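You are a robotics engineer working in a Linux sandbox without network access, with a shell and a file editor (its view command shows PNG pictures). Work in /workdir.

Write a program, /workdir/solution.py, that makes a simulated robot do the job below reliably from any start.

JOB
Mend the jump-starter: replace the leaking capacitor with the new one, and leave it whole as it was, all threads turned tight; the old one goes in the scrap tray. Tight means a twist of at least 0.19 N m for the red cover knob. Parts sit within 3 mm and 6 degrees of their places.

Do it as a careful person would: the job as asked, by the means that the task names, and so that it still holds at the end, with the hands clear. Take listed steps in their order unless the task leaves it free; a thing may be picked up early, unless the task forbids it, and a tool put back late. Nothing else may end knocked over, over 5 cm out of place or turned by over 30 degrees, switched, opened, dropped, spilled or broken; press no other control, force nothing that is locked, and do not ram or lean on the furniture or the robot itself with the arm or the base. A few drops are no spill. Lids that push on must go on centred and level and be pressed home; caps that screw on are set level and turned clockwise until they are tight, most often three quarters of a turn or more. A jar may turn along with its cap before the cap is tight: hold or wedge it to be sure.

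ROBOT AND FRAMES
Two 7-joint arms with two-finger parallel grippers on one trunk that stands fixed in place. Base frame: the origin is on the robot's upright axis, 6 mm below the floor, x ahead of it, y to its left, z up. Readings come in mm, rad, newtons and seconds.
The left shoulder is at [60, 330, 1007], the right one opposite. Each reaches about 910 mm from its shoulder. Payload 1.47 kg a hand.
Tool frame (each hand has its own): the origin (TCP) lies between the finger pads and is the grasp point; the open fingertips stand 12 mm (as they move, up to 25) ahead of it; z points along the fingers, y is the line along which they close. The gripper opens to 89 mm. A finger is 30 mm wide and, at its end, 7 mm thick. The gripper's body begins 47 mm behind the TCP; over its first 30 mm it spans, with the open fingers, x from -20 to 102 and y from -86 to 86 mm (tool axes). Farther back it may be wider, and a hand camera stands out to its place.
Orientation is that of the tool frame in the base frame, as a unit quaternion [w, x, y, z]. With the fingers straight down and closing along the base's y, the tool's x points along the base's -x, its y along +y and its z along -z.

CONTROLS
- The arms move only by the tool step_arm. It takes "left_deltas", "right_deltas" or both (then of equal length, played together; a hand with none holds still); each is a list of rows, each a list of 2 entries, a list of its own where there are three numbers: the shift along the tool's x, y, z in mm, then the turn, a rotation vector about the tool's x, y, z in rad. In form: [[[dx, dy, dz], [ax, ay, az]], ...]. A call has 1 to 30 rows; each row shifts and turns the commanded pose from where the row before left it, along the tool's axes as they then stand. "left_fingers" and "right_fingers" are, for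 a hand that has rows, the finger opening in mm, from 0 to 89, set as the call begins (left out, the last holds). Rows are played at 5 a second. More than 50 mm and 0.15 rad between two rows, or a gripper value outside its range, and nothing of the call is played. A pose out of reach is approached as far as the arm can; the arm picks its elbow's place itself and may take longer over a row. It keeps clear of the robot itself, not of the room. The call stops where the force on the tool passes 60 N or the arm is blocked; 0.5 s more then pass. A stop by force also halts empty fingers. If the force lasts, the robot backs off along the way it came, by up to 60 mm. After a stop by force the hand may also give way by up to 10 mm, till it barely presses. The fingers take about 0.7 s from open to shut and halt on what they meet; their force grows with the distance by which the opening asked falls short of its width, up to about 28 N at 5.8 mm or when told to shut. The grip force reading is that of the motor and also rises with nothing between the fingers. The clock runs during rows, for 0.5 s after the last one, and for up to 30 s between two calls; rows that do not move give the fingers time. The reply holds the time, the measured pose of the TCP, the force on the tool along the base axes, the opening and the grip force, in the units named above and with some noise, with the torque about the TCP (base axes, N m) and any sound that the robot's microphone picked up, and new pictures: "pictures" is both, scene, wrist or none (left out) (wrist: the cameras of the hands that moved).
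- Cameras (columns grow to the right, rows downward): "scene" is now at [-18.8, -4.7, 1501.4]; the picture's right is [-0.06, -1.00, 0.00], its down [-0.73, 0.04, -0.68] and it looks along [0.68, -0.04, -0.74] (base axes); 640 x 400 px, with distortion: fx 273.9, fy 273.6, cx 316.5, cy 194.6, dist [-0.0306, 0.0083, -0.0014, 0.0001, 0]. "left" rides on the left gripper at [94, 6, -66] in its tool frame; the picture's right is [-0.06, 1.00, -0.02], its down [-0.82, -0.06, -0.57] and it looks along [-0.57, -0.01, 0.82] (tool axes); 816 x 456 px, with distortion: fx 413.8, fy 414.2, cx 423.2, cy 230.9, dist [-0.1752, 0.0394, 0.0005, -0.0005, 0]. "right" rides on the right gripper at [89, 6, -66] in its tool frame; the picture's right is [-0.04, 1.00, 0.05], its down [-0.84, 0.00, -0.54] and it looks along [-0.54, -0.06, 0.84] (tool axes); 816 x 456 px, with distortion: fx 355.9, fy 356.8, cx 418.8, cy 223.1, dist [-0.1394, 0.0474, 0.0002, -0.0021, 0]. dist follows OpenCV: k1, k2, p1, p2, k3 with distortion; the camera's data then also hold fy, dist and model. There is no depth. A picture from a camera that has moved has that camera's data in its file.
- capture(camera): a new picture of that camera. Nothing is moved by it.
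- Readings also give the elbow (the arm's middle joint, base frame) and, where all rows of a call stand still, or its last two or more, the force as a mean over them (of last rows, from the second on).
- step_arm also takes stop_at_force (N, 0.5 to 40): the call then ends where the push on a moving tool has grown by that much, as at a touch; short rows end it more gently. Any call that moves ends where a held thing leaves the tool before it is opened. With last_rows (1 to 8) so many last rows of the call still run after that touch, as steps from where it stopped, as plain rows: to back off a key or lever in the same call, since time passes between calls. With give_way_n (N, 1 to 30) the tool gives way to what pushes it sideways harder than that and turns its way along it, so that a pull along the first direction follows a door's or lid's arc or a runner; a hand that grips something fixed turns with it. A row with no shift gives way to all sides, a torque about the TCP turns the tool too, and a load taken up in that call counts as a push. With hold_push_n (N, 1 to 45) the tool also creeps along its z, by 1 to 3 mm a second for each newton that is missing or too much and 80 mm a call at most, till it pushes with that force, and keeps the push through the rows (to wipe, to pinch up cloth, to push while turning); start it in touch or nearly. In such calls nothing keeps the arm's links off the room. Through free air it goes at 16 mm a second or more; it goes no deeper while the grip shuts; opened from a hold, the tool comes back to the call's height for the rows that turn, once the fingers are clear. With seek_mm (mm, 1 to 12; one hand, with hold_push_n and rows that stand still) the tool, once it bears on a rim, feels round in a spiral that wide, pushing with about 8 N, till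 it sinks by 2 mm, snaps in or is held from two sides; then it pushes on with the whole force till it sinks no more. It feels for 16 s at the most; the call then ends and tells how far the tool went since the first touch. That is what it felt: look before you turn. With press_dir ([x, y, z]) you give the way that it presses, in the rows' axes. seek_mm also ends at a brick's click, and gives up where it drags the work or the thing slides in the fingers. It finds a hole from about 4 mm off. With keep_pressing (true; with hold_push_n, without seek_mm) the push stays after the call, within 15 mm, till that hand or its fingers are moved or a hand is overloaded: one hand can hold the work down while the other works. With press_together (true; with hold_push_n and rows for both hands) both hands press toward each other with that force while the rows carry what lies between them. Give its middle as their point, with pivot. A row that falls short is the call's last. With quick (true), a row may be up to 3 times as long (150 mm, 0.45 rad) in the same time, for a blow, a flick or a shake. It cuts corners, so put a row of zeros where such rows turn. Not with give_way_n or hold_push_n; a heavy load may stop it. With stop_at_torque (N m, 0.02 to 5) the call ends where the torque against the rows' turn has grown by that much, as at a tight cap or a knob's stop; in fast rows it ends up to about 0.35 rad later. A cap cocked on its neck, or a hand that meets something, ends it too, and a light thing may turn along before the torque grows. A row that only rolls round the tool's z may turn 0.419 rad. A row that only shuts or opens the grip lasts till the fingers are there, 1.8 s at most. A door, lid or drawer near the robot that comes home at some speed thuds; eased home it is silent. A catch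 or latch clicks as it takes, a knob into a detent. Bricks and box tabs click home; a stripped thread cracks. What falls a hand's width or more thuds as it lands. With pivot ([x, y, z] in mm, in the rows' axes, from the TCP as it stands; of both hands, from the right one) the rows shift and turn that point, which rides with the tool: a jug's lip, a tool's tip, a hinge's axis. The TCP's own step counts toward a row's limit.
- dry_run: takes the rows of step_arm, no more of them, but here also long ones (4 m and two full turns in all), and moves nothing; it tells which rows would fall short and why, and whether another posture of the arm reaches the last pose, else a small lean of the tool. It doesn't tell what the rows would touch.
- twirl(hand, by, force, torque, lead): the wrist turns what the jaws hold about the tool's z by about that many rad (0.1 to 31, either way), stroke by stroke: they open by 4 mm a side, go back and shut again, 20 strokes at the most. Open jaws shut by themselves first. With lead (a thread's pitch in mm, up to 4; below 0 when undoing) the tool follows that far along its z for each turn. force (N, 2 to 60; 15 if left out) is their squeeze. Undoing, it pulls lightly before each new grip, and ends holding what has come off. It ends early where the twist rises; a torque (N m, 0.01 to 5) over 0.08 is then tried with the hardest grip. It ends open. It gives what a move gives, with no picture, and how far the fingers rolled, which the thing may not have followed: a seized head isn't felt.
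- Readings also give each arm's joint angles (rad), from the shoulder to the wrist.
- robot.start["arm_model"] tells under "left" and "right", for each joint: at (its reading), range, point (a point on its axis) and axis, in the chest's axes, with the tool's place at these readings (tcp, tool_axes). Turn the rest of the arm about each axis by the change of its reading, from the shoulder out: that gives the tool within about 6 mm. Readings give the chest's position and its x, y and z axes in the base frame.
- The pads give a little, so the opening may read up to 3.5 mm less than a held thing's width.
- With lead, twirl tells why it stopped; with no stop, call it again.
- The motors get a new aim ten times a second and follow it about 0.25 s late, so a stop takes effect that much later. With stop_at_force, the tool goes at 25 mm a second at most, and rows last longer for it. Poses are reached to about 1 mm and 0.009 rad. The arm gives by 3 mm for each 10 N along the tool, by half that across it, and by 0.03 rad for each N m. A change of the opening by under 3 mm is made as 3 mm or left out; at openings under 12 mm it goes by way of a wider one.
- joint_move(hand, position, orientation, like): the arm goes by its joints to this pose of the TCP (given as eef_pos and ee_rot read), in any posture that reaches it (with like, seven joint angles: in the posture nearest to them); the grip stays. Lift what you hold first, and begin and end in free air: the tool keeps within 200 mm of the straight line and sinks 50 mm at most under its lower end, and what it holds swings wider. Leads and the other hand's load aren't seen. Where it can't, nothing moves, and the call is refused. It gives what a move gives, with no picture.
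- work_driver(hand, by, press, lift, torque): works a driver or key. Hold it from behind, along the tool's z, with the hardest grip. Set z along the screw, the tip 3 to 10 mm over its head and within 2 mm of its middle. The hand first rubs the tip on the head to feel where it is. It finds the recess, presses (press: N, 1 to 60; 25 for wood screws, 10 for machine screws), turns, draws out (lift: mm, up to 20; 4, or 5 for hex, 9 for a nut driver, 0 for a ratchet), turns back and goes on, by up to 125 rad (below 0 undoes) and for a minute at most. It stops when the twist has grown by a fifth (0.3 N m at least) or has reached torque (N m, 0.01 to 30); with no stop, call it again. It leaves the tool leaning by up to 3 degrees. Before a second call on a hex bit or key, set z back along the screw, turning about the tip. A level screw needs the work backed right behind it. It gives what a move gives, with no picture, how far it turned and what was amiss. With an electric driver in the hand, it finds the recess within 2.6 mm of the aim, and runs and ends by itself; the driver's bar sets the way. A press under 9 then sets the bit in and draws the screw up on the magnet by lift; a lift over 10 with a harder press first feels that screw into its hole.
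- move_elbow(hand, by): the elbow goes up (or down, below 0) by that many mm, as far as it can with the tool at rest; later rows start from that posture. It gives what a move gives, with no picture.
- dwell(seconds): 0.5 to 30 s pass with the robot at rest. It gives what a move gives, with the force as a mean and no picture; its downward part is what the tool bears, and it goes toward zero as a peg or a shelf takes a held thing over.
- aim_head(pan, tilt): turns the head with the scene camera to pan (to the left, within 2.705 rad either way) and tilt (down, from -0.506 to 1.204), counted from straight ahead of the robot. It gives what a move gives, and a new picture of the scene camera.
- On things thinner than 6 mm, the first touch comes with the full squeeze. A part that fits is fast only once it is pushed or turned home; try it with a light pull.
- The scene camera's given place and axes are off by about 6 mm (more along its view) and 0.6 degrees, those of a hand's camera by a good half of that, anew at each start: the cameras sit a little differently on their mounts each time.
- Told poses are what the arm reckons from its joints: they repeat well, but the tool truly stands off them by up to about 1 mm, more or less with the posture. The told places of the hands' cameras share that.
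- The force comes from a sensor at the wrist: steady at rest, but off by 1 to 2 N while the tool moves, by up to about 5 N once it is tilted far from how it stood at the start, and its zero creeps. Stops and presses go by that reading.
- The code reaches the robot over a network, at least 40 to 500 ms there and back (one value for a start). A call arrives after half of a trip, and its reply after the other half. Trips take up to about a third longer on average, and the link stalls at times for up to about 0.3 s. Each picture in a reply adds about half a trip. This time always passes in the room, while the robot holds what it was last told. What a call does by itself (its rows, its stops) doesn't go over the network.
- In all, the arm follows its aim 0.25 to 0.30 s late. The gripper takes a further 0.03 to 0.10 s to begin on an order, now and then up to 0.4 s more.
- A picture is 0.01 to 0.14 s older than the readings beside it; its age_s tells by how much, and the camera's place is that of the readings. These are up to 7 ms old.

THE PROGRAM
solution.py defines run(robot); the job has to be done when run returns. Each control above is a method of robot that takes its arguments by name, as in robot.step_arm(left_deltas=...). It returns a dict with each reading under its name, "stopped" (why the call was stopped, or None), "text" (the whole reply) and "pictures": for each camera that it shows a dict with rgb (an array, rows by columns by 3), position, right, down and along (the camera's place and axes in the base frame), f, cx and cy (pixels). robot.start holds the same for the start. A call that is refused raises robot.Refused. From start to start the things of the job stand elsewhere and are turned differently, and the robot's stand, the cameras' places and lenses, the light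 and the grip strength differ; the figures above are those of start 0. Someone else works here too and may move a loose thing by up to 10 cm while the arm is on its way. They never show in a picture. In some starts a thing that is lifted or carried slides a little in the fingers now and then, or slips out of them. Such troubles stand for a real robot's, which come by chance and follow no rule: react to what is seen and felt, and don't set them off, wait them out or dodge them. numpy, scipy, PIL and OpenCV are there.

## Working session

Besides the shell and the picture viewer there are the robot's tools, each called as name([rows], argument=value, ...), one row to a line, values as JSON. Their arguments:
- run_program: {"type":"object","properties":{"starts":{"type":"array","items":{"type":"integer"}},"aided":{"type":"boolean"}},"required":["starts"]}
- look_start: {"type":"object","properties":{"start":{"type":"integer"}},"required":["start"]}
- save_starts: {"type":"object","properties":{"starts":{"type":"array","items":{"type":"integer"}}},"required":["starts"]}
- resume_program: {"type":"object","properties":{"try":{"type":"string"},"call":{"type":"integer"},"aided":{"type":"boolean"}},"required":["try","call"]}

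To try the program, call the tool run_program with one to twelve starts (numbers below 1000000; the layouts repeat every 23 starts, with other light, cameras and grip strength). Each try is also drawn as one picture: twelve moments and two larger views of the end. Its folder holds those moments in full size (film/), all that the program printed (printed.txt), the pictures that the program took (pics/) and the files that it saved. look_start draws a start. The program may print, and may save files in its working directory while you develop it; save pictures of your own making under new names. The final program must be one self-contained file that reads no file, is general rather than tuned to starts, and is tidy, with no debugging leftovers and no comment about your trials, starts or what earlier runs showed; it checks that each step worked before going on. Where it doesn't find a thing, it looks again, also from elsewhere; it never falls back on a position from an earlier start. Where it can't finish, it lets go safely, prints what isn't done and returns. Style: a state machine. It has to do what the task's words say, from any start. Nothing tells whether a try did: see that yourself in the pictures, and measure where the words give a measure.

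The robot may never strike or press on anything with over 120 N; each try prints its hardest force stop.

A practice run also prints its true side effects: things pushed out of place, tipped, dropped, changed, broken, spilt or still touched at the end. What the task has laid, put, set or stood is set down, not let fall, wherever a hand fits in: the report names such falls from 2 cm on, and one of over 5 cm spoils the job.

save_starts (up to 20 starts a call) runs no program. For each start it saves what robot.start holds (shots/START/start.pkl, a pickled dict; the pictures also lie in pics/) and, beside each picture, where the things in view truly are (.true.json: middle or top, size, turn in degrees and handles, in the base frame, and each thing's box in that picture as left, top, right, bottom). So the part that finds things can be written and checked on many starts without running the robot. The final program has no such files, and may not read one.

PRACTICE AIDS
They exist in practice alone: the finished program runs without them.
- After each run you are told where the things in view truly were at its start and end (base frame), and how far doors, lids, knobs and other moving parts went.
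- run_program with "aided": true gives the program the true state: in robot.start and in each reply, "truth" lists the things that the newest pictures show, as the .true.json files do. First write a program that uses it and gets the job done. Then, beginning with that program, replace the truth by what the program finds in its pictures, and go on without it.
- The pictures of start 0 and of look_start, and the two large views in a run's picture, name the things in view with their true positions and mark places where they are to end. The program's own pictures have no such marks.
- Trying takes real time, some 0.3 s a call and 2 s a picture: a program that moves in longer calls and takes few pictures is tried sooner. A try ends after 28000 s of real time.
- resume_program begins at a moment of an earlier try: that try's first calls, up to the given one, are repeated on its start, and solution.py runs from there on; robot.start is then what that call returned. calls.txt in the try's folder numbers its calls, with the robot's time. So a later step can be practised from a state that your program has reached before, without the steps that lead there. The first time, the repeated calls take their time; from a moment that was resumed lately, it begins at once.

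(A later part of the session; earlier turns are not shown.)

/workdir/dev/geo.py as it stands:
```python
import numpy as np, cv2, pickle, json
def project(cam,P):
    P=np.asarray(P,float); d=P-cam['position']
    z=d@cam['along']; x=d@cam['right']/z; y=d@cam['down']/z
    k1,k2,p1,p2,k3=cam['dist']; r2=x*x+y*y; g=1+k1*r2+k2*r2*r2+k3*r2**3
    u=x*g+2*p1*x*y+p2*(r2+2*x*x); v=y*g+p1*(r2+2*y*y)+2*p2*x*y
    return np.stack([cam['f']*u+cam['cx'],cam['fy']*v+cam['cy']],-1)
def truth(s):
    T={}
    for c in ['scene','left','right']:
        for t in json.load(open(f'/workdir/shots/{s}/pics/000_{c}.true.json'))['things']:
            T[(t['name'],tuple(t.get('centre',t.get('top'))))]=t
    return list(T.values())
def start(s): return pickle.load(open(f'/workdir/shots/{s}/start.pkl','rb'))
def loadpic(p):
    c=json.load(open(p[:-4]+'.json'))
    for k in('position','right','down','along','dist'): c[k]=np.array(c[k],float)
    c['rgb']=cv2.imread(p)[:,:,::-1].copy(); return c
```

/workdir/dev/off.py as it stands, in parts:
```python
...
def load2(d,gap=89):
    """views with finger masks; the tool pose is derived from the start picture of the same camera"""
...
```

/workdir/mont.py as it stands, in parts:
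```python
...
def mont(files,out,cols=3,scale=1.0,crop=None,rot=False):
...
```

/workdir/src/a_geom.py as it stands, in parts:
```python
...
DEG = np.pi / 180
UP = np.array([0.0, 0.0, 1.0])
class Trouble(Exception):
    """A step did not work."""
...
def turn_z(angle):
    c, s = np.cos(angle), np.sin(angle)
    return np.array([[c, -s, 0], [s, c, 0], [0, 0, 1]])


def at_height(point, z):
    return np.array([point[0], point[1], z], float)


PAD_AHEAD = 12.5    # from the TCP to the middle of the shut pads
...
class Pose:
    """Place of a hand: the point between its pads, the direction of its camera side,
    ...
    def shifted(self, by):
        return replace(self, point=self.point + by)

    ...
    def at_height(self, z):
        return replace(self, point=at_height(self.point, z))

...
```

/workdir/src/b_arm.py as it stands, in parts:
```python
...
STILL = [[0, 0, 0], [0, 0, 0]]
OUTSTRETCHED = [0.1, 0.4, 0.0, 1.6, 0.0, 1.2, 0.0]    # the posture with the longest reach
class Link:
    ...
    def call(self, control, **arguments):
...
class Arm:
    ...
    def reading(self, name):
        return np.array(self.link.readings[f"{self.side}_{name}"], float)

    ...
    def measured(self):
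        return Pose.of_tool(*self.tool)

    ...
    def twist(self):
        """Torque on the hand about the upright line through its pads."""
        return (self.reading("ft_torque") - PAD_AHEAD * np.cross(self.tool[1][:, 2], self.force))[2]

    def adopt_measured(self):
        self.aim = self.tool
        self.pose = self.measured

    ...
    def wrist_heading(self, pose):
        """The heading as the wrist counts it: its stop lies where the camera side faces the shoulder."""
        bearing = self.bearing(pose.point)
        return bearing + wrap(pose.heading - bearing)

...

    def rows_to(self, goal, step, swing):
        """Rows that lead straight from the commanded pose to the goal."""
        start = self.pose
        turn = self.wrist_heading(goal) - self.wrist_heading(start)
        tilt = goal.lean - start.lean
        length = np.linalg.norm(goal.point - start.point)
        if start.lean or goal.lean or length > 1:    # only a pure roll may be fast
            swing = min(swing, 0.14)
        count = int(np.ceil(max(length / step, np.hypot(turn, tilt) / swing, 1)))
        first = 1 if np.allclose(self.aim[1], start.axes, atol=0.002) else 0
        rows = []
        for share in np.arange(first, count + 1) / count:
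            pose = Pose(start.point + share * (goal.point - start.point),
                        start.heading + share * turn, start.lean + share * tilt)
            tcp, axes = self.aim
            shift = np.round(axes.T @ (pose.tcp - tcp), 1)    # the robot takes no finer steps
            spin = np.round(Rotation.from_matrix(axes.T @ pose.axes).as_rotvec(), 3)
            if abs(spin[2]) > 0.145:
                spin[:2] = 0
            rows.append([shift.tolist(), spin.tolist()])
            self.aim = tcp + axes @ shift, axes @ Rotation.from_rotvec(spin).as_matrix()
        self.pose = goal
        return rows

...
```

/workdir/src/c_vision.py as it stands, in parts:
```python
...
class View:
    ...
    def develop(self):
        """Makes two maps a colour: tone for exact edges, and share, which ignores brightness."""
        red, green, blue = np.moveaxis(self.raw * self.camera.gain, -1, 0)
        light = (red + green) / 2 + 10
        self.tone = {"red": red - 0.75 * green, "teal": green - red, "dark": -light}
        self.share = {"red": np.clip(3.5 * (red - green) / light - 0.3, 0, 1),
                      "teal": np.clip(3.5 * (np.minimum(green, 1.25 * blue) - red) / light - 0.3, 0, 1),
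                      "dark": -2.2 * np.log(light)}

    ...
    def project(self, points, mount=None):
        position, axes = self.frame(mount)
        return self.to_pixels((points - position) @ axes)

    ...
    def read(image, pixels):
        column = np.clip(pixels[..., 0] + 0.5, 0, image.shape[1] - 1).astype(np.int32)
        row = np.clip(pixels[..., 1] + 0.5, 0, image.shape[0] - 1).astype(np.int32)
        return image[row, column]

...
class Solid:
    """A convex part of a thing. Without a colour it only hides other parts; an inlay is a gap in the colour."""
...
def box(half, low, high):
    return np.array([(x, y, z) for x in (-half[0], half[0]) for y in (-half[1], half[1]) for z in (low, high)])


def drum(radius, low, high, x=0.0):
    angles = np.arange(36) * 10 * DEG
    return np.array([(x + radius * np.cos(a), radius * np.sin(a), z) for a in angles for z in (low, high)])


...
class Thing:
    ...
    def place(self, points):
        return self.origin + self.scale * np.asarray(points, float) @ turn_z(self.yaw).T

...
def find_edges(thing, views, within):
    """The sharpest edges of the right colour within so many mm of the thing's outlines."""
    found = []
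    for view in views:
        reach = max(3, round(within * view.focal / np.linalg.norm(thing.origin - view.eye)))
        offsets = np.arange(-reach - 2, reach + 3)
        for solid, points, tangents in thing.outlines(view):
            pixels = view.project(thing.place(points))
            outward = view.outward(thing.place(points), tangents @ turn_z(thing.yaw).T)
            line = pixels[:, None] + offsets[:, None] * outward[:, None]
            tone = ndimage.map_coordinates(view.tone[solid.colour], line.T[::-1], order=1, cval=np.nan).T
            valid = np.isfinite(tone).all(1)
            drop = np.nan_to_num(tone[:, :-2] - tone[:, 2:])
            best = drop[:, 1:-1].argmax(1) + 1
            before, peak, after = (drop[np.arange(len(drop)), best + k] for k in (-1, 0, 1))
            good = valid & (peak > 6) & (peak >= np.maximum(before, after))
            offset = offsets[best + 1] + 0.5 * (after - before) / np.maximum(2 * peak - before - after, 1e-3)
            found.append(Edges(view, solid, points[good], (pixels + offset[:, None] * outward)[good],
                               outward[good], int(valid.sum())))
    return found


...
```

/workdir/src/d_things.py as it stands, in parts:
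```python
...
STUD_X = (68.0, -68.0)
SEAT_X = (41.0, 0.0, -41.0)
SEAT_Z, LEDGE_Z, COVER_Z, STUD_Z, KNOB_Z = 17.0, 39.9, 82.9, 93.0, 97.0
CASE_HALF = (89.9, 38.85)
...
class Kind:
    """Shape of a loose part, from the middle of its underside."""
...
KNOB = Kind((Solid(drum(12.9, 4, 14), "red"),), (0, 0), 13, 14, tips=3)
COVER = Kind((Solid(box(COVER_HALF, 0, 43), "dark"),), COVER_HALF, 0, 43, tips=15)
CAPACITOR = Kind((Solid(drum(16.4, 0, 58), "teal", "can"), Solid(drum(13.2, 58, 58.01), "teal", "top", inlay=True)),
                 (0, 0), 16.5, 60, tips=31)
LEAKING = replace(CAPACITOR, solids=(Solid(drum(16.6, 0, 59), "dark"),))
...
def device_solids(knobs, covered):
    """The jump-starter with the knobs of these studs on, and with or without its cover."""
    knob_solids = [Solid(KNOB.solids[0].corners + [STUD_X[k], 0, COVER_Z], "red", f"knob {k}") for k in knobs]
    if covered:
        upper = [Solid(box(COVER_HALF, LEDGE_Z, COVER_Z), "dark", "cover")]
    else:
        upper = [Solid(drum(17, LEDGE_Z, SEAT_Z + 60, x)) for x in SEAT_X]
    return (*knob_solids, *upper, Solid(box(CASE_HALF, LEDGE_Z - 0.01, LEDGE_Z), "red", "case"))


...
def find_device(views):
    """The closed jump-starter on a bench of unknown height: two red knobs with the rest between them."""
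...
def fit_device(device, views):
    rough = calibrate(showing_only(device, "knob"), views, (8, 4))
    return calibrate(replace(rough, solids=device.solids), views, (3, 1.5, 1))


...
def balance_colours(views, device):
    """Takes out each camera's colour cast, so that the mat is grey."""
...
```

```bash
cd /workdir && awk '/STATE fit_cover/{f=1} f' runs/017_start53/log.txt | cut -c1-160; grep STAIN runs/017_start53/log.txt; grep -l twirl dev/*.py
```

```text
== STATE fit_cover
200 r t536 set_fingers/pick_up/fetch [560.8 -429.7 970.4] h-59.9 l0.1 e[0.8 0.3 0.4] F[-0.2 -0.1 0.3] tw-0.02 g 88.8
201 l t540 withdraw/make_way/travel [562.6 429.4 971.5] h59.7 l-0.2 e[2.6 -0.6 1.5] F[-0.1 0.0 0.0] tw-0.02 g 88.5
202 r t545 travel/look_at/pick_up [558.2 -27.6 867.5] h93.5 l-0.2 e[-0.5 0.4 -0.9] F[-0.4 0.2 0.2] tw0.01 g 88.8
203 PIC right look_at/pick_up/fetch
   search 0.86 dark [559.0 -33.0 730.6] moved [0.0 0.0]
   PART cover [559.1 -33.6 730.6] err [0.1 0.4] yaw 0.5 z -0.4 tilt 0
204 r t546 travel/pick_up/fetch [559.1 -33.2 862.8] h93.4 l-0.2 e[-0.0 0.4 0.1] F[-0.2 0.1 0.7] tw-0.01 g 70.8
205 r t550 ease/pick_up/fetch [558.9 -34.0 802.6] h93.4 l-0.2 e[-0.2 -0.4 -0.1] F[-0.3 0.0 0.6] tw-0.01 g 70.8
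206 r t551 reach/straddle/pick_up [559.0 -33.9 802.8] h93.4 l-0.2 e[-0.1 -0.3 0.1] F[-0.2 0.2 0.6] tw-0.01 g 70.8
207 r t554 ease/straddle/pick_up [559.5 -34.0 759.0] h93.4 l-0.2 e[0.4 -0.4 -0.6] F[-0.3 0.4 0.4] tw-0.01 g 70.8
208 r t555 reach/straddle/pick_up [559.3 -33.9 759.5] h93.4 l-0.2 e[0.2 -0.3 -0.1] F[-0.2 0.3 0.5] tw-0.00 g 70.8
209 r t557 set_fingers/take_hold/pick_up [559.3 -33.8 759.5] h93.4 l-0.2 e[0.2 -0.2 -0.1] F[-0.3 0.2 0.4] tw0.00 g 54.8
   HOLD 0.2 28.9
210 r t559 rise/travel/put_in [558.8 -33.6 878.8] h93.4 l-0.2 e[-0.3 0.1 -0.5] F[0.0 0.0 -0.5] tw-0.03 g 54.8
211 r t561 travel/put_in/fit_cover [667.7 -32.2 878.5] h93.5 l-0.2 e[-0.3 0.7 -0.8] F[-0.2 0.1 -0.5] tw-0.01 g 54.8
212 r t562 ease/put_in/fit_cover [668.1 -32.5 868.3] h93.4 l-0.2 e[0.0 0.6 0.4] F[0.1 -0.2 0.0] tw-0.01 g 54.8
213 r t563 reach/put_in/fit_cover [668.1 -32.5 867.9] h93.4 l-0.2 e[0.0 0.6 0.0] F[0.0 0.0 -0.3] tw-0.01 g 54.8
214 r t564 reach/put_in/fit_cover [667.8 -33.3 867.8] h93.4 l-0.2 e[-0.3 -0.2 -0.1] F[0.0 0.1 -0.1] tw-0.02 g 54.8
215 r t565 reach/put_in/fit_cover [667.7 -33.3 867.4] h93.4 l0.2 e[-0.3 -0.2 -0.5] F[0.0 0.1 -0.3] tw-0.02 g 54.8
216 r t566 reach/put_in/fit_cover [669.1 -32.7 868.4] h93.4 l-0.2 e[1.0 0.4 0.5] F[-0.3 0.0 -0.3] tw-0.02 g 54.8
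217 r t570 put_in/fit_cover [668.8 -33.5 824.3] h93.4 l-0.2 e[0.7 -0.4 0.4] F[-0.2 -0.1 0.0] tw-0.00 g 54.8
218 r t575 touch_down/put_in/fit_cover [669.0 -32.9 803.6] h93.4 l-0.2 e[0.9 0.2 4.7] F[-0.4 -0.1 0.8] tw-0.05 g 54.8
     | stopped in row 18 (right hand): touch
219 r t576 set_fingers/let_go/put_in [669.0 -32.9 803.6] h93.4 l-0.2 e[0.0 0.0 0.0] F[-0.2 0.1 0.3] tw-0.03 g 70.8
220 r t577 rise/let_go/put_in [668.7 -32.7 862.2] h93.4 l-0.2 e[-0.3 0.3 -0.6] F[0.1 -0.1 -0.2] tw-0.02 g 70.8
== STATE fit_knob
221 l t578 set_fingers/view_case/fit_knob [563.0 430.0 971.4] h59.7 l-0.1 e[3.0 -0.0 1.4] F[0.1 0.4 -0.2] tw-0.00 g 88.5
222 r t583 withdraw/make_way/travel [558.5 -429.8 968.8] h-60.1 l-0.4 e[-1.5 0.2 -1.2] F[-0.1 0.0 0.5] tw-0.02 g 70.8
223 l t586 travel/look_at/view_case [666.3 -2.6 893.1] h93.0 l0.0 e[0.1 -0.9 0.3] F[0.0 0.5 -0.5] tw-0.01 g 88.5
224 PIC left look_at/view_case/fit_knob
   search 0.89 dark [668.0 -31.1 730.6] moved [0.0 1.8]
   support 0.94 case
   CASE [667.9 -30.1 730.6] 93.29 s1.112 err [-0.3 2.9] yaw 0.3 z -0.4 tilt 0
225 l t588 set_fingers/pick_up/fit_knob [666.8 -2.4 894.1] h93.0 l-0.1 e[0.6 -0.7 1.3] F[0.1 0.5 0.0] tw-0.02 g 45.2
226 l t590 travel/look_at/pick_up [595.1 137.5 864.5] h92.9 l-0.2 e[1.2 0.2 1.8] F[0.7 0.5 -0.4] tw-0.04 g 45.2
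227 PIC left look_at/pick_up/fit_knob
   search 0.96 red [595.0 117.6 730.6] moved [0.0 0.6]
   PART left knob [595.0 117.2 730.6] err [-0.0 0.2] yaw -49.8 z -0.4 tilt 0
228 l t591 travel/pick_up/fit_knob [596.2 116.6 864.5] h92.9 l-0.1 e[1.2 -0.6 1.8] F[-0.1 0.5 -0.4] tw0.00 g 45.2
229 l t596 ease/pick_up/fit_knob [595.6 117.0 772.2] h92.9 l-0.1 e[0.6 -0.2 1.7] F[-0.2 0.6 0.0] tw0.00 g 45.2
230 PIC left pick_up/fit_knob
   search 1.00 red [595.0 118.4 730.6] moved [0.0 1.2]
   PART left knob [595.0 117.3 730.6] err [0.0 0.3] yaw -49.4 z -0.4 tilt 0
231 l t598 reach/straddle/pick_up [595.6 117.0 772.2] h93.4 l-0.1 e[0.6 -0.3 1.7] F[0.1 0.6 -0.2] tw-0.00 g 45.2
232 l t599 reach/straddle/pick_up [595.6 116.8 771.1] h93.4 l-0.1 e[0.6 -0.5 0.6] F[0.1 0.7 -0.3] tw0.00 g 45.2
233 l t600 reach/straddle/pick_up [594.8 117.1 770.0] h93.9 l-0.1 e[-0.2 -0.2 -0.5] F[0.2 0.6 -0.4] tw-0.02 g 45.2
234 l t602 ease/straddle/pick_up [595.2 117.7 745.6] h93.9 l-0.1 e[0.2 0.4 -0.6] F[0.2 0.3 -0.1] tw-0.02 g 45.2
235 l t603 reach/straddle/pick_up [594.9 117.8 745.8] h93.9 l-0.1 e[-0.1 0.5 -0.4] F[0.0 0.4 -0.1] tw-0.02 g 45.2
236 l t604 reach/straddle/pick_up [594.7 116.8 745.7] h93.4 l-0.2 e[-0.3 -0.5 -0.5] F[0.2 0.6 -0.5] tw-0.02 g 45.2
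237 l t605 reach/straddle/pick_up [594.8 118.0 746.9] h93.9 l0.4 e[-0.2 0.7 0.7] F[-0.2 0.7 -0.6] tw-0.04 g 45.2
238 l t606 reach/straddle/pick_up [595.5 116.5 745.7] h93.4 l-0.2 e[0.5 -0.8 -0.5] F[-0.3 0.4 -0.3] tw0.01 g 45.2
239 l t607 set_fingers/take_hold/pick_up [595.6 116.6 745.9] h93.4 l-0.2 e[0.6 -0.7 -0.3] F[-0.2 0.4 -0.1] tw0.01 g 28.8
   HOLD 0.8 15.3
240 l t610 rise/travel/start_thread [595.4 116.9 865.4] h93.4 l-0.2 e[0.4 -0.4 -0.3] F[0.1 0.4 0.1] tw-0.01 g 28.8
241 l t611 travel/start_thread/fit_knob [663.9 42.4 865.1] h94.5 l-0.2 e[0.3 -0.1 -0.6] F[0.1 0.2 -0.7] tw-0.01 g 28.8
242 PIC left start_thread/fit_knob
   search 0.72 dark [667.9 -22.9 730.6] moved [0.0 7.2]
   support 0.90 case
   CASE [667.7 -24.2 730.6] 93.34 s1.112 err [-0.5 8.8] yaw 0.3 z -0.4 tilt 0
243 l t613 ease/start_thread/fit_knob [663.5 50.3 853.0] h94.5 l-0.1 e[0.2 -0.3 -0.3] F[0.2 0.5 0.0] tw0.02 g 28.8
244 l t614 reach/start_thread/fit_knob [663.5 50.3 853.0] h94.5 l-0.1 e[0.2 -0.3 -0.3] F[0.3 0.4 -0.1] tw0.01 g 28.8
245 l t616 reach/start_thread/fit_knob [663.9 50.9 853.4] h94.5 l0.2 e[0.5 0.3 0.1] F[-0.1 0.4 -0.5] tw-0.06 g 28.8
246 l t617 reach/start_thread/fit_knob [663.4 50.2 853.4] h94.5 l-0.2 e[0.1 -0.3 0.1] F[-0.1 0.2 -0.2] tw0.02 g 28.8
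247 l t618 reach/start_thread/fit_knob [663.4 50.2 853.4] h94.5 l-0.2 e[0.1 -0.3 0.1] F[-0.1 0.1 -0.3] tw0.01 g 28.8
248 l t621 touch_down/start_thread/fit_knob [663.6 50.4 848.2] h94.5 l-0.1 e[0.2 -0.2 10.1] F[0.0 0.8 0.0] tw0.01 g 28.8
     | stopped in row 8 (left hand): touch
249 l t622 touch_down/start_thread/fit_knob [663.1 50.4 848.2] h94.5 l-0.3 e[-0.2 -0.1 10.1] F[-0.2 0.8 0.2] tw-0.02 g 28.8
     | stopped in row 5 (left hand): touch
250 l t629 start_thread/fit_knob [663.9 56.0 843.2] h94.5 l0.1 e[0.7 5.6 -5.0] F[-0.5 0.4 0.9] tw-0.07 g 28.8
     | the left tool went since the first touch: [-0.1, 5.6, -5.0]
     | stopped in row 5 (left hand): it sank and bears again, or is held from two sides; the commanded pose is now the measured one
251 l t633 start_thread/fit_knob [664.9 54.2 844.6] h-145.1 l-0.5 e[1.5 3.6 0.1] F[2.4 4.3 0.2] tw-0.15 g 28.8
fit_knob: the left knob does not take its thread
not done
   STAIN -0.90 [40.9 -0.1 17.0]
   STAIN -0.34 [-0.9 -0.1 17.0]
   STAIN 0.99 [-41.0 -0.0 17.0]
dev/e2.py
dev/e5.py
```

```bash
cd /workdir && ls runs/017_start50/pics | tr '\n' ' ' | cut -c1-900; echo; ls runs/017_start53/pics | grep png | tail -6; cat mont.py dev/off.py
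```

```text
000_left.json 000_left.png 000_right.json 000_right.png 000_scene.json 000_scene.png 005_right.json 005_right.png 008_right.json 008_right.png 012_left.json 012_left.png 014_left.json 014_left.png 018_right.json 018_right.png 021_right.json 021_right.png 023_right.json 023_right.png 026_right.json 026_right.png 030_left.json 030_left.png 033_left.json 033_left.png 035_left.json 035_left.png 038_left.json 038_left.png 042_left.json 042_left.png 096_left.json 096_left.png 152_left.json 152_left.png 168_left.json 168_left.png 172_left.json 172_left.png 186_left.json 186_left.png 194_left.json 194_left.png 197_left.json 197_left.png 209_left.json 209_left.png 228_left.json 228_left.png 232_left.json 232_left.png 

237_left.png
242_right.png
264_left.png
267_left.png
270_left.png
283_left.png
import sys,cv2,numpy as np
def mont(files,out,cols=3,scale=1.0,crop=None,rot=False):
    ims=[]
    for f in files:
        im=cv2.imread(f) if isinstance(f,str) else f
        if crop: im=im[crop[1]:crop[3],crop[0]:crop[2]]
        if rot: im=im[::-1,::-1].copy()
        im=cv2.resize(im,None,fx=scale,fy=scale,interpolation=cv2.INTER_CUBIC if scale>1 else cv2.INTER_AREA)
        ims.append(im)
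    h=max(i.shape[0] for i in ims); w=max(i.shape[1] for i in ims)
    rows=(len(ims)+cols-1)//cols
    M=np.zeros((rows*h,cols*w,3),np.uint8)
    for k,i in enumerate(ims):
        M[k//cols*h:k//cols*h+i.shape[0],k%cols*w:k%cols*w+i.shape[1]]=i
    cv2.imwrite(out,M)
import glob,json,time,sys
exec(open('/workdir/src/a_geom.py').read()); exec(open('/workdir/src/b_arm.py').read()); exec(open('/workdir/src/c_vision.py').read())
import os
if os.path.exists('/workdir/src/d_things.py'): exec(open('/workdir/src/d_things.py').read())
sys.path.insert(0,'/workdir'); sys.path.insert(0,'/workdir/dev')
from mont import mont
from geo import loadpic
np.set_printoptions(precision=2,suppress=True,linewidth=200)
def draw(view,things,within=2,crop=None):
    im=np.nan_to_num(view.raw*view.camera.gain,nan=90).clip(0,255).astype(np.uint8)[:,:,::-1].copy()
    for t in things:
        for s,p,tg in t.outlines(view):
            for u in view.project(t.place(p)): cv2.circle(im,tuple(np.int32(np.clip(u,-1e4,1e4)*16)),18,(0,255,0),-1,cv2.LINE_AA,4)
        for e in find_edges(t,[view],within):
            for u in e.pixels: cv2.circle(im,tuple(np.int32(u*16)),12,(255,0,0),-1,cv2.LINE_AA,4)
    return im
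def load(d):
    cams={'left':Camera(),'right':Camera()}
    fs=[f for f in sorted(glob.glob(d+'/pics/*.png')) if 'scene' not in f and '/000_' not in f]
    return cams,[View(loadpic(f),cams['left' if 'left' in f else 'right']) for f in fs]
from geo import start as _st
import pickle
def load2(d,gap=89):
    """views with finger masks; the tool pose is derived from the start picture of the same camera"""
    cams={'left':Camera(),'right':Camera()}; V=[]
    for f in sorted(glob.glob(d+'/pics/*.png')):
        if 'scene' in f or '/000_' in f: continue
        side='left' if 'left' in f else 'right'
        p=loadpic(f); p0=loadpic(d+f'/pics/000_{side}.png'); A=lambda p:np.array([p['right'],p['down'],p['along']]).T
        R=A(p)@A(p0).T@np.diag([-1.,1,-1]); tcp=p['position']-R@[91,6,-66]
        V.append(View(p,cams[side],[tcp+h@R.T for h in finger_hulls(gap)]))
    return cams,V
```

```bash
cd /workdir && python3 -c "
from mont import mont
mont(['runs/017_start50/pics/232_left.png','runs/017_start53/pics/242_right.png','runs/017_start53/pics/264_left.png','runs/017_start53/pics/283_left.png','runs/017_start50/pics/209_left.png','runs/017_start50/pics/228_left.png'],'/tmp/m.png',cols=2)"
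```

```text
(no output)
```

View /tmp/m.png

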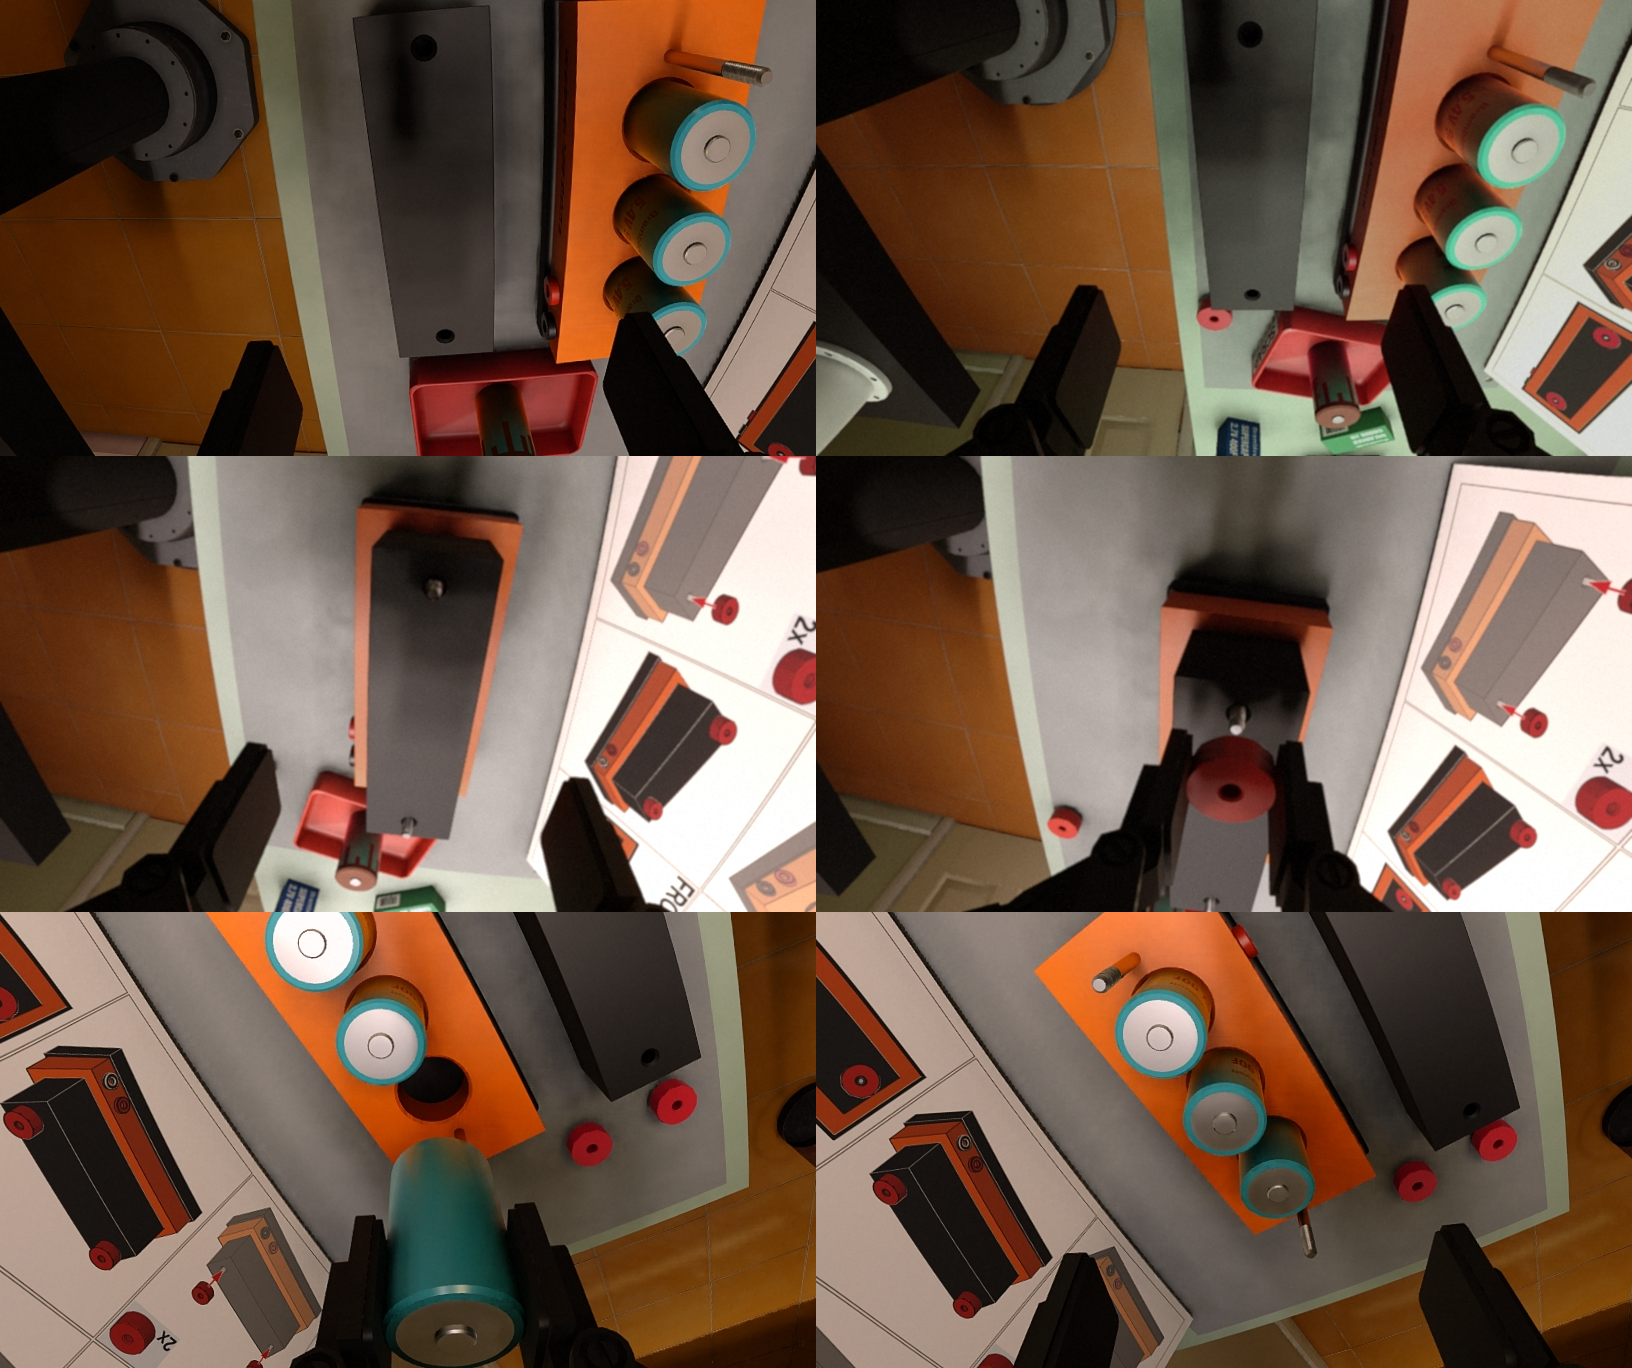

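```bash
cd /workdir && cat dev/t4.py | head -40; ls -d runs/015*; grep -h "torque\|twist" runs/013_start3/log.txt | sort | uniq | head -5; cat > dev/t5.py <<'E'
exec(open('/workdir/dev/off.py').read())
ims=[]
for d in sorted(glob.glob('runs/015_start*'))[:6]:
    cams,V=load2(d); dev=find_device(V[:4]); balance_colours(V,dev); dev=fit_device(dev,V)
    # unwrap the front wall and the two end walls
    row=[]
    for side,(p0,p1) in dict(front=((-100,38.85),(100,38.85)),endp=((89.9,-50),(89.9,50)),endm=((-89.9,-50),(-89.9,50))).items():
        n=int(np.hypot(p1[0]-p0[0],p1[1]-p0[1])*4); zs=np.arange(45,-5,-0.25)
        P=np.array([[ [*q,z] for q in np.linspace(p0,p1,n)] for z in zs])
        nrm=np.array([0,1,0.]) if side=='front' else np.array([np.sign(p0[0]),0,0.])
        c=dev.place(P.mean((0,1)))
        ok=[v for v in V if np.isfinite(v.read(v.raw,v.project(c))).all()]
        v=max(ok,key=lambda v:((v.eye-c)@turn_z(dev.yaw)@nrm)/np.linalg.norm(v.eye-c)**2)
        px=v.project(dev.place(P)).astype(np.float32)
        im=cv2.remap(np.nan_to_num(v.raw),px[...,0],px[...,1],cv2.INTER_LINEAR); im=(255*(im/255)**0.6).astype(np.uint8)[:,:,::-1].copy()
        for z in (0,10,20,30,40): cv2.line(im,(0,int((45-z)*4)),(25,int((45-z)*4)),(0,255,0),1)
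        row.append(im)
    ims.append(np.hstack(row))
cv2.imwrite('/tmp/m.png',np.vstack(ims))
E
python3 dev/t5.py
```

```text
exec(open('/workdir/dev/off.py').read())
ims=[]; i2=[]
for d in sorted(glob.glob('runs/015*')):
    cams,V=load2(d); T=json.load(open(d+'/truth.json')); g=lambda n:[t for t in T if t['name']==n][0]; cv=g('black cover'); zt=g('capacitor')['foot_top_z'][0]
    t0=time.time(); dv=find_device(V[:4]); t1=time.time()
    if dv is None: print(d,'NONE'); continue
    e1=dv.origin-at_height(cv['centre'],zt)
    balance_colours(V,dv); dv=fit_device(dv,V); t2=time.time()
    room=mat_room(V,dv); off=Block(dv.origin,np.multiply(CASE_HALF,dv.scale),dv.yaw).beside(BENCH)>10; off&=room>0; am=(Block(dv.place([0,0,LEDGE_Z]),np.multiply(CASE_HALF,dv.scale),dv.yaw,3),Block(dv.place([0,0,KNOB_Z]),np.multiply(COVER_HALF,dv.scale),dv.yaw,2))
    sc,cap=find_part(CAPACITOR,V,dv.origin[2],dv.scale,off,am); t3=time.time(); st,tr=find_part(TRAY,V[:4],dv.origin[2],1,off,am); t4=time.time()
    print(d[-2:],e1,dv.origin-at_height(cv['centre'],zt),np.array([support(dv,V,s.name) for s in dv.solids]),'cap %.2f'%sc,(refine(cap,V).origin-g('capacitor')['centre'])[:2],'%.2f tray %.2f'%(support(cap,V),st),(tr.origin-g('scrap tray')['centre'])[:2],'%.0f'%(wrap(2*(tr.yaw-g('scrap tray')['yaw']*DEG))/2/DEG),'t',np.diff([t0,t1,t2,t3,t4]).round(1))
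    v=V[2]; o=np.nan_to_num(v.read(v.raw*v.camera.gain,v.project(BENCH+UP*dv.origin[2])),nan=0).clip(0,255).astype(np.uint8)[:,:,::-1].copy(); o[(room>0)&(room<4)]=(0,255,255); ims.append(o)
    for th in (refine(cap,V),tr):
        sc=[sum(e.in_view for e in find_edges(th,[v],2))+(np.linalg.norm((v.eye-th.origin)[:2])/100) for v in V]; v=V[int(np.argmax(sc))]; im=np.pad(draw(v,[th],3),((200,200),(200,200),(0,0))); u=(v.project(th.place([0,0,25]))+200).astype(int); r=130 if th is tr else 70
        i2.append(cv2.resize(im[u[1]-r:u[1]+r,u[0]-r:u[0]+r],(245,245)))
mont(ims,'/tmp/m.png',cols=4,scale=1.245,rot=True); mont(i2[0::2]+i2[1:12:2],'/tmp/m2.png',cols=6)
a,b=cv2.imread('/tmp/m.png'),cv2.imread('/tmp/m2.png'); cv2.imwrite('/tmp/m.png',np.vstack([a[:,:1468],b[:,:1468]]))
runs/015_start46
runs/015_start47
runs/015_start49
runs/015_start51
runs/015_start53
runs/015_start56
runs/015_start57
runs/015_start58
runs/015_start59
runs/015_start61
runs/015_start66
runs/015_start68
     | stopped in row 5 (left hand): the torque grew by the amount asked; the commanded pose is now the measured one
```

View /tmp/m.png

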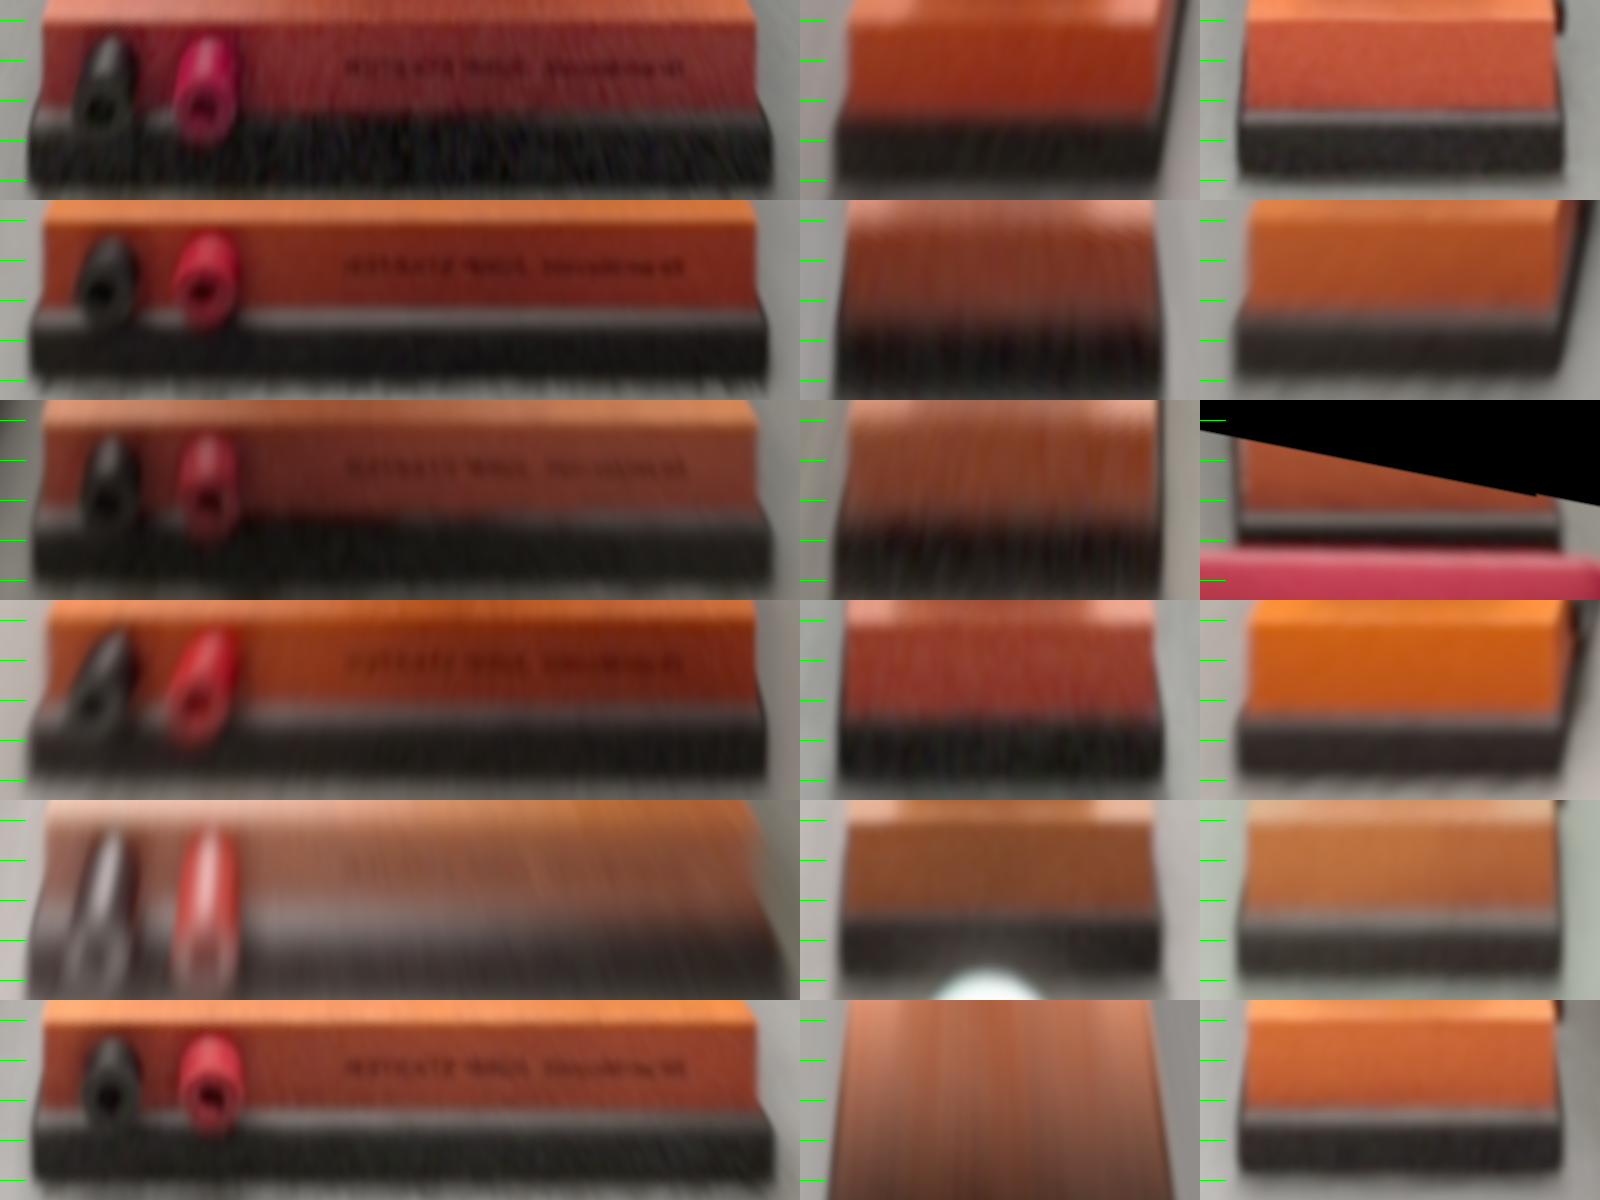

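```bash
cd /workdir && python3 - <<'E'
def sub(p,a,b):
    s=open(p).read(); assert s.count(a)==1,(p,a,s.count(a)); open(p,'w').write(s.replace(a,b))
p='src/b_arm.py'
sub(p,'''(self.reading("ft_torque") - PAD_AHEAD * np.cross''','''(self.reading("ft_torque") - PAD_AHEAD / 1000 * np.cross''')
sub(p,'''"""Torque on the hand about the upright line through its pads."""''','''"""Torque on the hand about the upright line through its pads, in N m."""''')
s=open(p).read()
s=s[:s.index("    def rows_to(")]+'''    def on_way_to(self, goal, share):
        """The pose at this share of the way from the commanded one to the goal."""
        start = self.pose
        return Pose(start.point + share * (goal.point - start.point),
                    start.heading + share * (self.wrist_heading(goal) - self.wrist_heading(start)),
                    start.lean + share * (goal.lean - start.lean))

    def rows_to(self, goal, step, swing):
        """Rows that lead straight from the commanded pose to the goal."""
        start, end = self.pose, self.on_way_to(goal, 1)
        length = np.linalg.norm(end.point - start.point)
        angle = np.hypot(end.heading - start.heading, end.lean - start.lean)
        if start.lean or goal.lean or length > 1:    # only a pure roll may be fast
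            swing = min(swing, 0.14)
        count = int(np.ceil(max(length / step, angle / swing, 1)))
        first = 1 if np.allclose(self.aim[1], start.axes, atol=0.002) else 0
        rows = []
        for share in np.arange(first, count + 1) / count:
            pose = self.on_way_to(goal, share)
            tcp, axes = self.aim
            shift = np.round(axes.T @ (pose.tcp - tcp), 1)    # the robot takes no finer steps
            spin = np.round(Rotation.from_matrix(axes.T @ pose.axes).as_rotvec(), 3)
            if abs(spin[2]) > 0.145:
                spin[:2] = 0
            rows.append([shift.tolist(), spin.tolist()])
            self.aim = tcp + axes @ shift, axes @ Rotation.from_rotvec(spin).as_matrix()
        self.pose = goal
        return rows

    def move(self, *goals, step=40.0, swing=0.41, fingers=None, wait=0, settle=0, **options):
        """Goes through the goals, with still rows before and after. Returns why it was cut short, if so."""
        rows = [row for goal in goals for row in self.rows_to(goal, step, swing)]
        rows = [STILL] * wait + rows + [STILL] * settle
        if fingers is not None:
            options[f"{self.side}_fingers"] = float(np.clip(fingers, 0, 89))
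        for first in range(0, len(rows), 30):
            reply = self.link.call("step_arm", **{f"{self.side}_deltas": rows[first:first + 30]}, **options)
            stop = reply["stopped"] or ("out of reach" if "out of reach" in reply["text"] else None)
            if stop:
                self.adopt_measured()
                return stop
        return None

    def set_fingers(self, opening, settle=1):
        self.move(fingers=opening, wait=1, settle=settle)

    def reach(self, goal, **options):
        """Goes to a pose in free air and corrects what is left over."""
        if options or np.linalg.norm(self.pose.tcp - goal.tcp) > 0.1 or self.pose.heading != goal.heading:
            self.move(goal, settle=1, **options)
        for _ in range(2):
            tcp, axes = self.tool
            askew = Rotation.from_matrix(axes.T @ goal.axes).magnitude()
            if np.linalg.norm(tcp - goal.tcp) < 0.8 and askew < 0.6 * DEG:
                return
            self.adopt_measured()
            self.move(goal, settle=1)
        if np.linalg.norm(self.measured.point - goal.point) > 3:
            raise Trouble(f"the {self.side} hand does not get to its place")

    def feel(self, goal, force, step=5.0, **options):
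        """Goes slowly toward a pose till the hand meets something. Tells whether it did."""
        way = goal.point - self.pose.point
        stop = self.move(goal, step=step, stop_at_force=force, **options)
        if stop and "line" in stop:    # after a touch the commanded pose stays on its line
            self.pose = goal.shifted(way * ((self.measured.point - goal.point) @ way) / max(way @ way, 1e-6))
            self.aim = self.pose.tcp, self.pose.axes
        return bool(stop)

    def ease(self, goal, force=8.0, **options):
        """Goes slowly to a pose, where nothing should be in the way."""
        if self.feel(goal, force, **options):
            raise Trouble(f"the {self.side} hand met something on its way")

    def touch_down(self, z, force=3.0):
        """Lowers the hand till it bears on something, to 5 mm under z at most. Returns how far over z it is."""
        height = np.inf
        for _ in range(3):
            touched = self.feel(self.pose.at_height(z - 5), force, step=1.4)
            before, height = height, self.measured.point[2] - z
            if not touched or height < 1.5 or before - height < 0.7:
                break
        return height

    def seek(self, force, spread):
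        """Presses down and feels round till what the hand holds sinks into its place."""
        self.move(settle=5, hold_push_n=force, seek_mm=spread, press_dir=(-UP @ self.aim[1]).round(3).tolist())
        level = self.pose
        self.adopt_measured()

    def unfold(self):
        """Takes the rest pose in the posture that reaches farthest."""
        x, y, z, w = Rotation.from_matrix(self.rest.axes).as_quat()
        self.link.call("joint_move", hand=self.side, position=self.rest.tcp.tolist(),
                       orientation=[w, x, y, z], like=OUTSTRETCHED)
        self.adopt_measured()


'''
s=s.replace('''        self.move(settle=5, hold_push_n=force, seek_mm=spread, press_dir=(-UP @ self.aim[1]).round(3).tolist())
        level = self.pose
        self.adopt_measured()
''','''        before = self.pose
        self.move(settle=5, hold_push_n=force, seek_mm=spread, press_dir=(-UP @ before.axes).round(3).tolist())
        self.adopt_measured()
        self.reach(replace(before, point=self.pose.point))
''')
open(p,'w').write(s)

p='src/c_vision.py'
sub(p,'''            valid = np.isfinite(tone).all(1)
''','''            rim = view.project(thing.place(points * [1, 1, 0] + UP * solid.corners[:, 2].max()))
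            wall = ((pixels - rim) * outward).sum(1)    # a wall that is seen narrow blurs into its rim
            valid = np.isfinite(tone).all(1) & ((wall < 1) | (wall > min(reach, 5) + 3))
''')
sub(p,'''                      "dark": -2.2 * np.log(light)}''','''                      "dark": -2.2 * np.log(light + 1.5 * np.maximum(red - 1.1 * green, 0))}''')
p='src/d_things.py'
sub(p,"SEAT_X = (41.0, 0.0, -41.0)","SEAT_X = (41.4, 0.0, -41.4)")
sub(p,"box(CASE_HALF, LEDGE_Z - 0.01, LEDGE_Z)","box(CASE_HALF, SEAT_Z, LEDGE_Z)")
sub(p,'''COVER = Kind((Solid(box(COVER_HALF, 0, 43), "dark"),), COVER_HALF, 0, 43, tips=15)
CAPACITOR = Kind((Solid(drum(16.4, 0, 58), "teal", "can"), Solid(drum(13.2, 58, 58.01), "teal", "top", inlay=True)),
''','''COVER = Kind((*(Solid(drum(4.6, 43, 43.01, x), "dark") for x in STUD_X), Solid(box(COVER_HALF, 0, 43), "dark")),
             COVER_HALF, 0, 43, tips=15)
CAPACITOR = Kind((Solid(drum(16.4, 0, 58), "teal", "can"), Solid(drum(13.2, 59.4, 59.41), "teal", "top", inlay=True)),
''')
E
grep -h "row's line" runs/013_start3/log.txt | head -2; python3 dev/t4.py
```

```text
     | stopped in row 6 (left hand): the force on the tool changed by as much as was asked; the commanded pose now lies on the row's line, as far along as the tool got
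     | stopped in row 6 (left hand): the force on the tool changed by as much as was asked; the commanded pose now lies on the row's line, as far along as the tool got
46 [ 1.6  -4.51 -4.8 ] [-0.01 -0.51  0.01] [0.99 0.95 0.98 0.97] cap 0.71 [ 0.18 -1.21] 0.79 tray 0.85 [-3.4 -2.4] 0 t [0.9 1.7 0.3 0.8]
47 [ 2.12 -0.71 -1.41] [ 0.34 -0.33 -0.44] [0.96 0.97 0.96 0.95] cap 0.73 [-0.26 -0.31] 0.76 tray 0.92 [2.6 0.2] -0 t [1.1 1.5 0.3 0.9]
49 [ 0.04 -1.73  0.33] [0.31 0.05 0.82] [0.98 0.94 0.94 0.97] cap 0.67 [-0.39 -0.41] 0.77 tray 0.91 [1.2 1.8] -0 t [0.5 1.5 0.3 0.9]
51 [ 1.31 -0.54 -2.68] [ 0.55 -0.65 -0.29] [0.99 0.99 0.97 0.96] cap 0.66 [-0.37 -0.11] 0.80 tray 0.78 [-1.4 -3.4] -0 t [0.5 1.5 0.3 0.8]
53 [1.21 0.25 0.11] [ 0.2   0.33 -0.45] [0.99 0.86 0.93 0.97] cap 0.54 [-0.63  0.08] 0.79 tray 0.92 [0.2 0.2] -0 t [0.5 1.6 0.3 1. ]
56 [-0.4  -1.81  5.56] [-0.48  1.   -0.39] [1.   0.93 0.98 0.96] cap 0.77 [0.24 0.09] 0.78 tray 0.93 [1.2 1. ] 1 t [0.7 1.6 0.3 0.9]
57 [-1.03 -0.44  3.41] [-0.1  -0.16 -0.51] [0.98 0.87 0.97 0.96] cap 0.67 [-0.49 -0.1 ] 0.78 tray 0.90 [2.6 0.2] -1 t [0.5 1.8 0.3 0.8]
58 [-1.08  0.04  2.08] [-0.27 -0.38  0.32] [0.99 0.98 0.98 0.96] cap 0.69 [ 0.51 -0.9 ] 0.77 tray 0.92 [-0.2  0.2] 1 t [0.7 1.7 0.3 1. ]
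59 [ 0.43 -0.24 -4.84] [ 0.26  0.02 -1.35] [0.98 0.94 0.91 0.95] cap 0.69 [0.25 0.65] 0.73 tray 0.94 [ 3.2 -0.2] 0 t [0.4 1.8 0.2 0.9]
61 [-3.12 -0.89  3.03] [-0.08 -0.4   0.03] [0.98 0.91 0.98 0.97] cap 0.69 [-0.76 -0.35] 0.68 tray 0.84 [3.2 2.2] -1 t [0.5 1.7 0.3 0.9]
66 [-1.11  0.9  -4.32] [-0.14  1.77 -2.06] [0.93 0.93 0.98 0.97] cap 0.65 [-0.56  0.98] 0.72 tray 0.97 [0. 2.] -0 t [0.6 1.9 0.3 0.9]
68 [ 1.1 -1.6  2.5] [ 0.65 -0.22 -0.15] [1.   0.97 0.93 0.95] cap 0.71 [ 0.37 -0.09] 0.83 tray 0.98 [ 0.  -2.2] -0 t [0.6 1.8 0.3 0.9]
```

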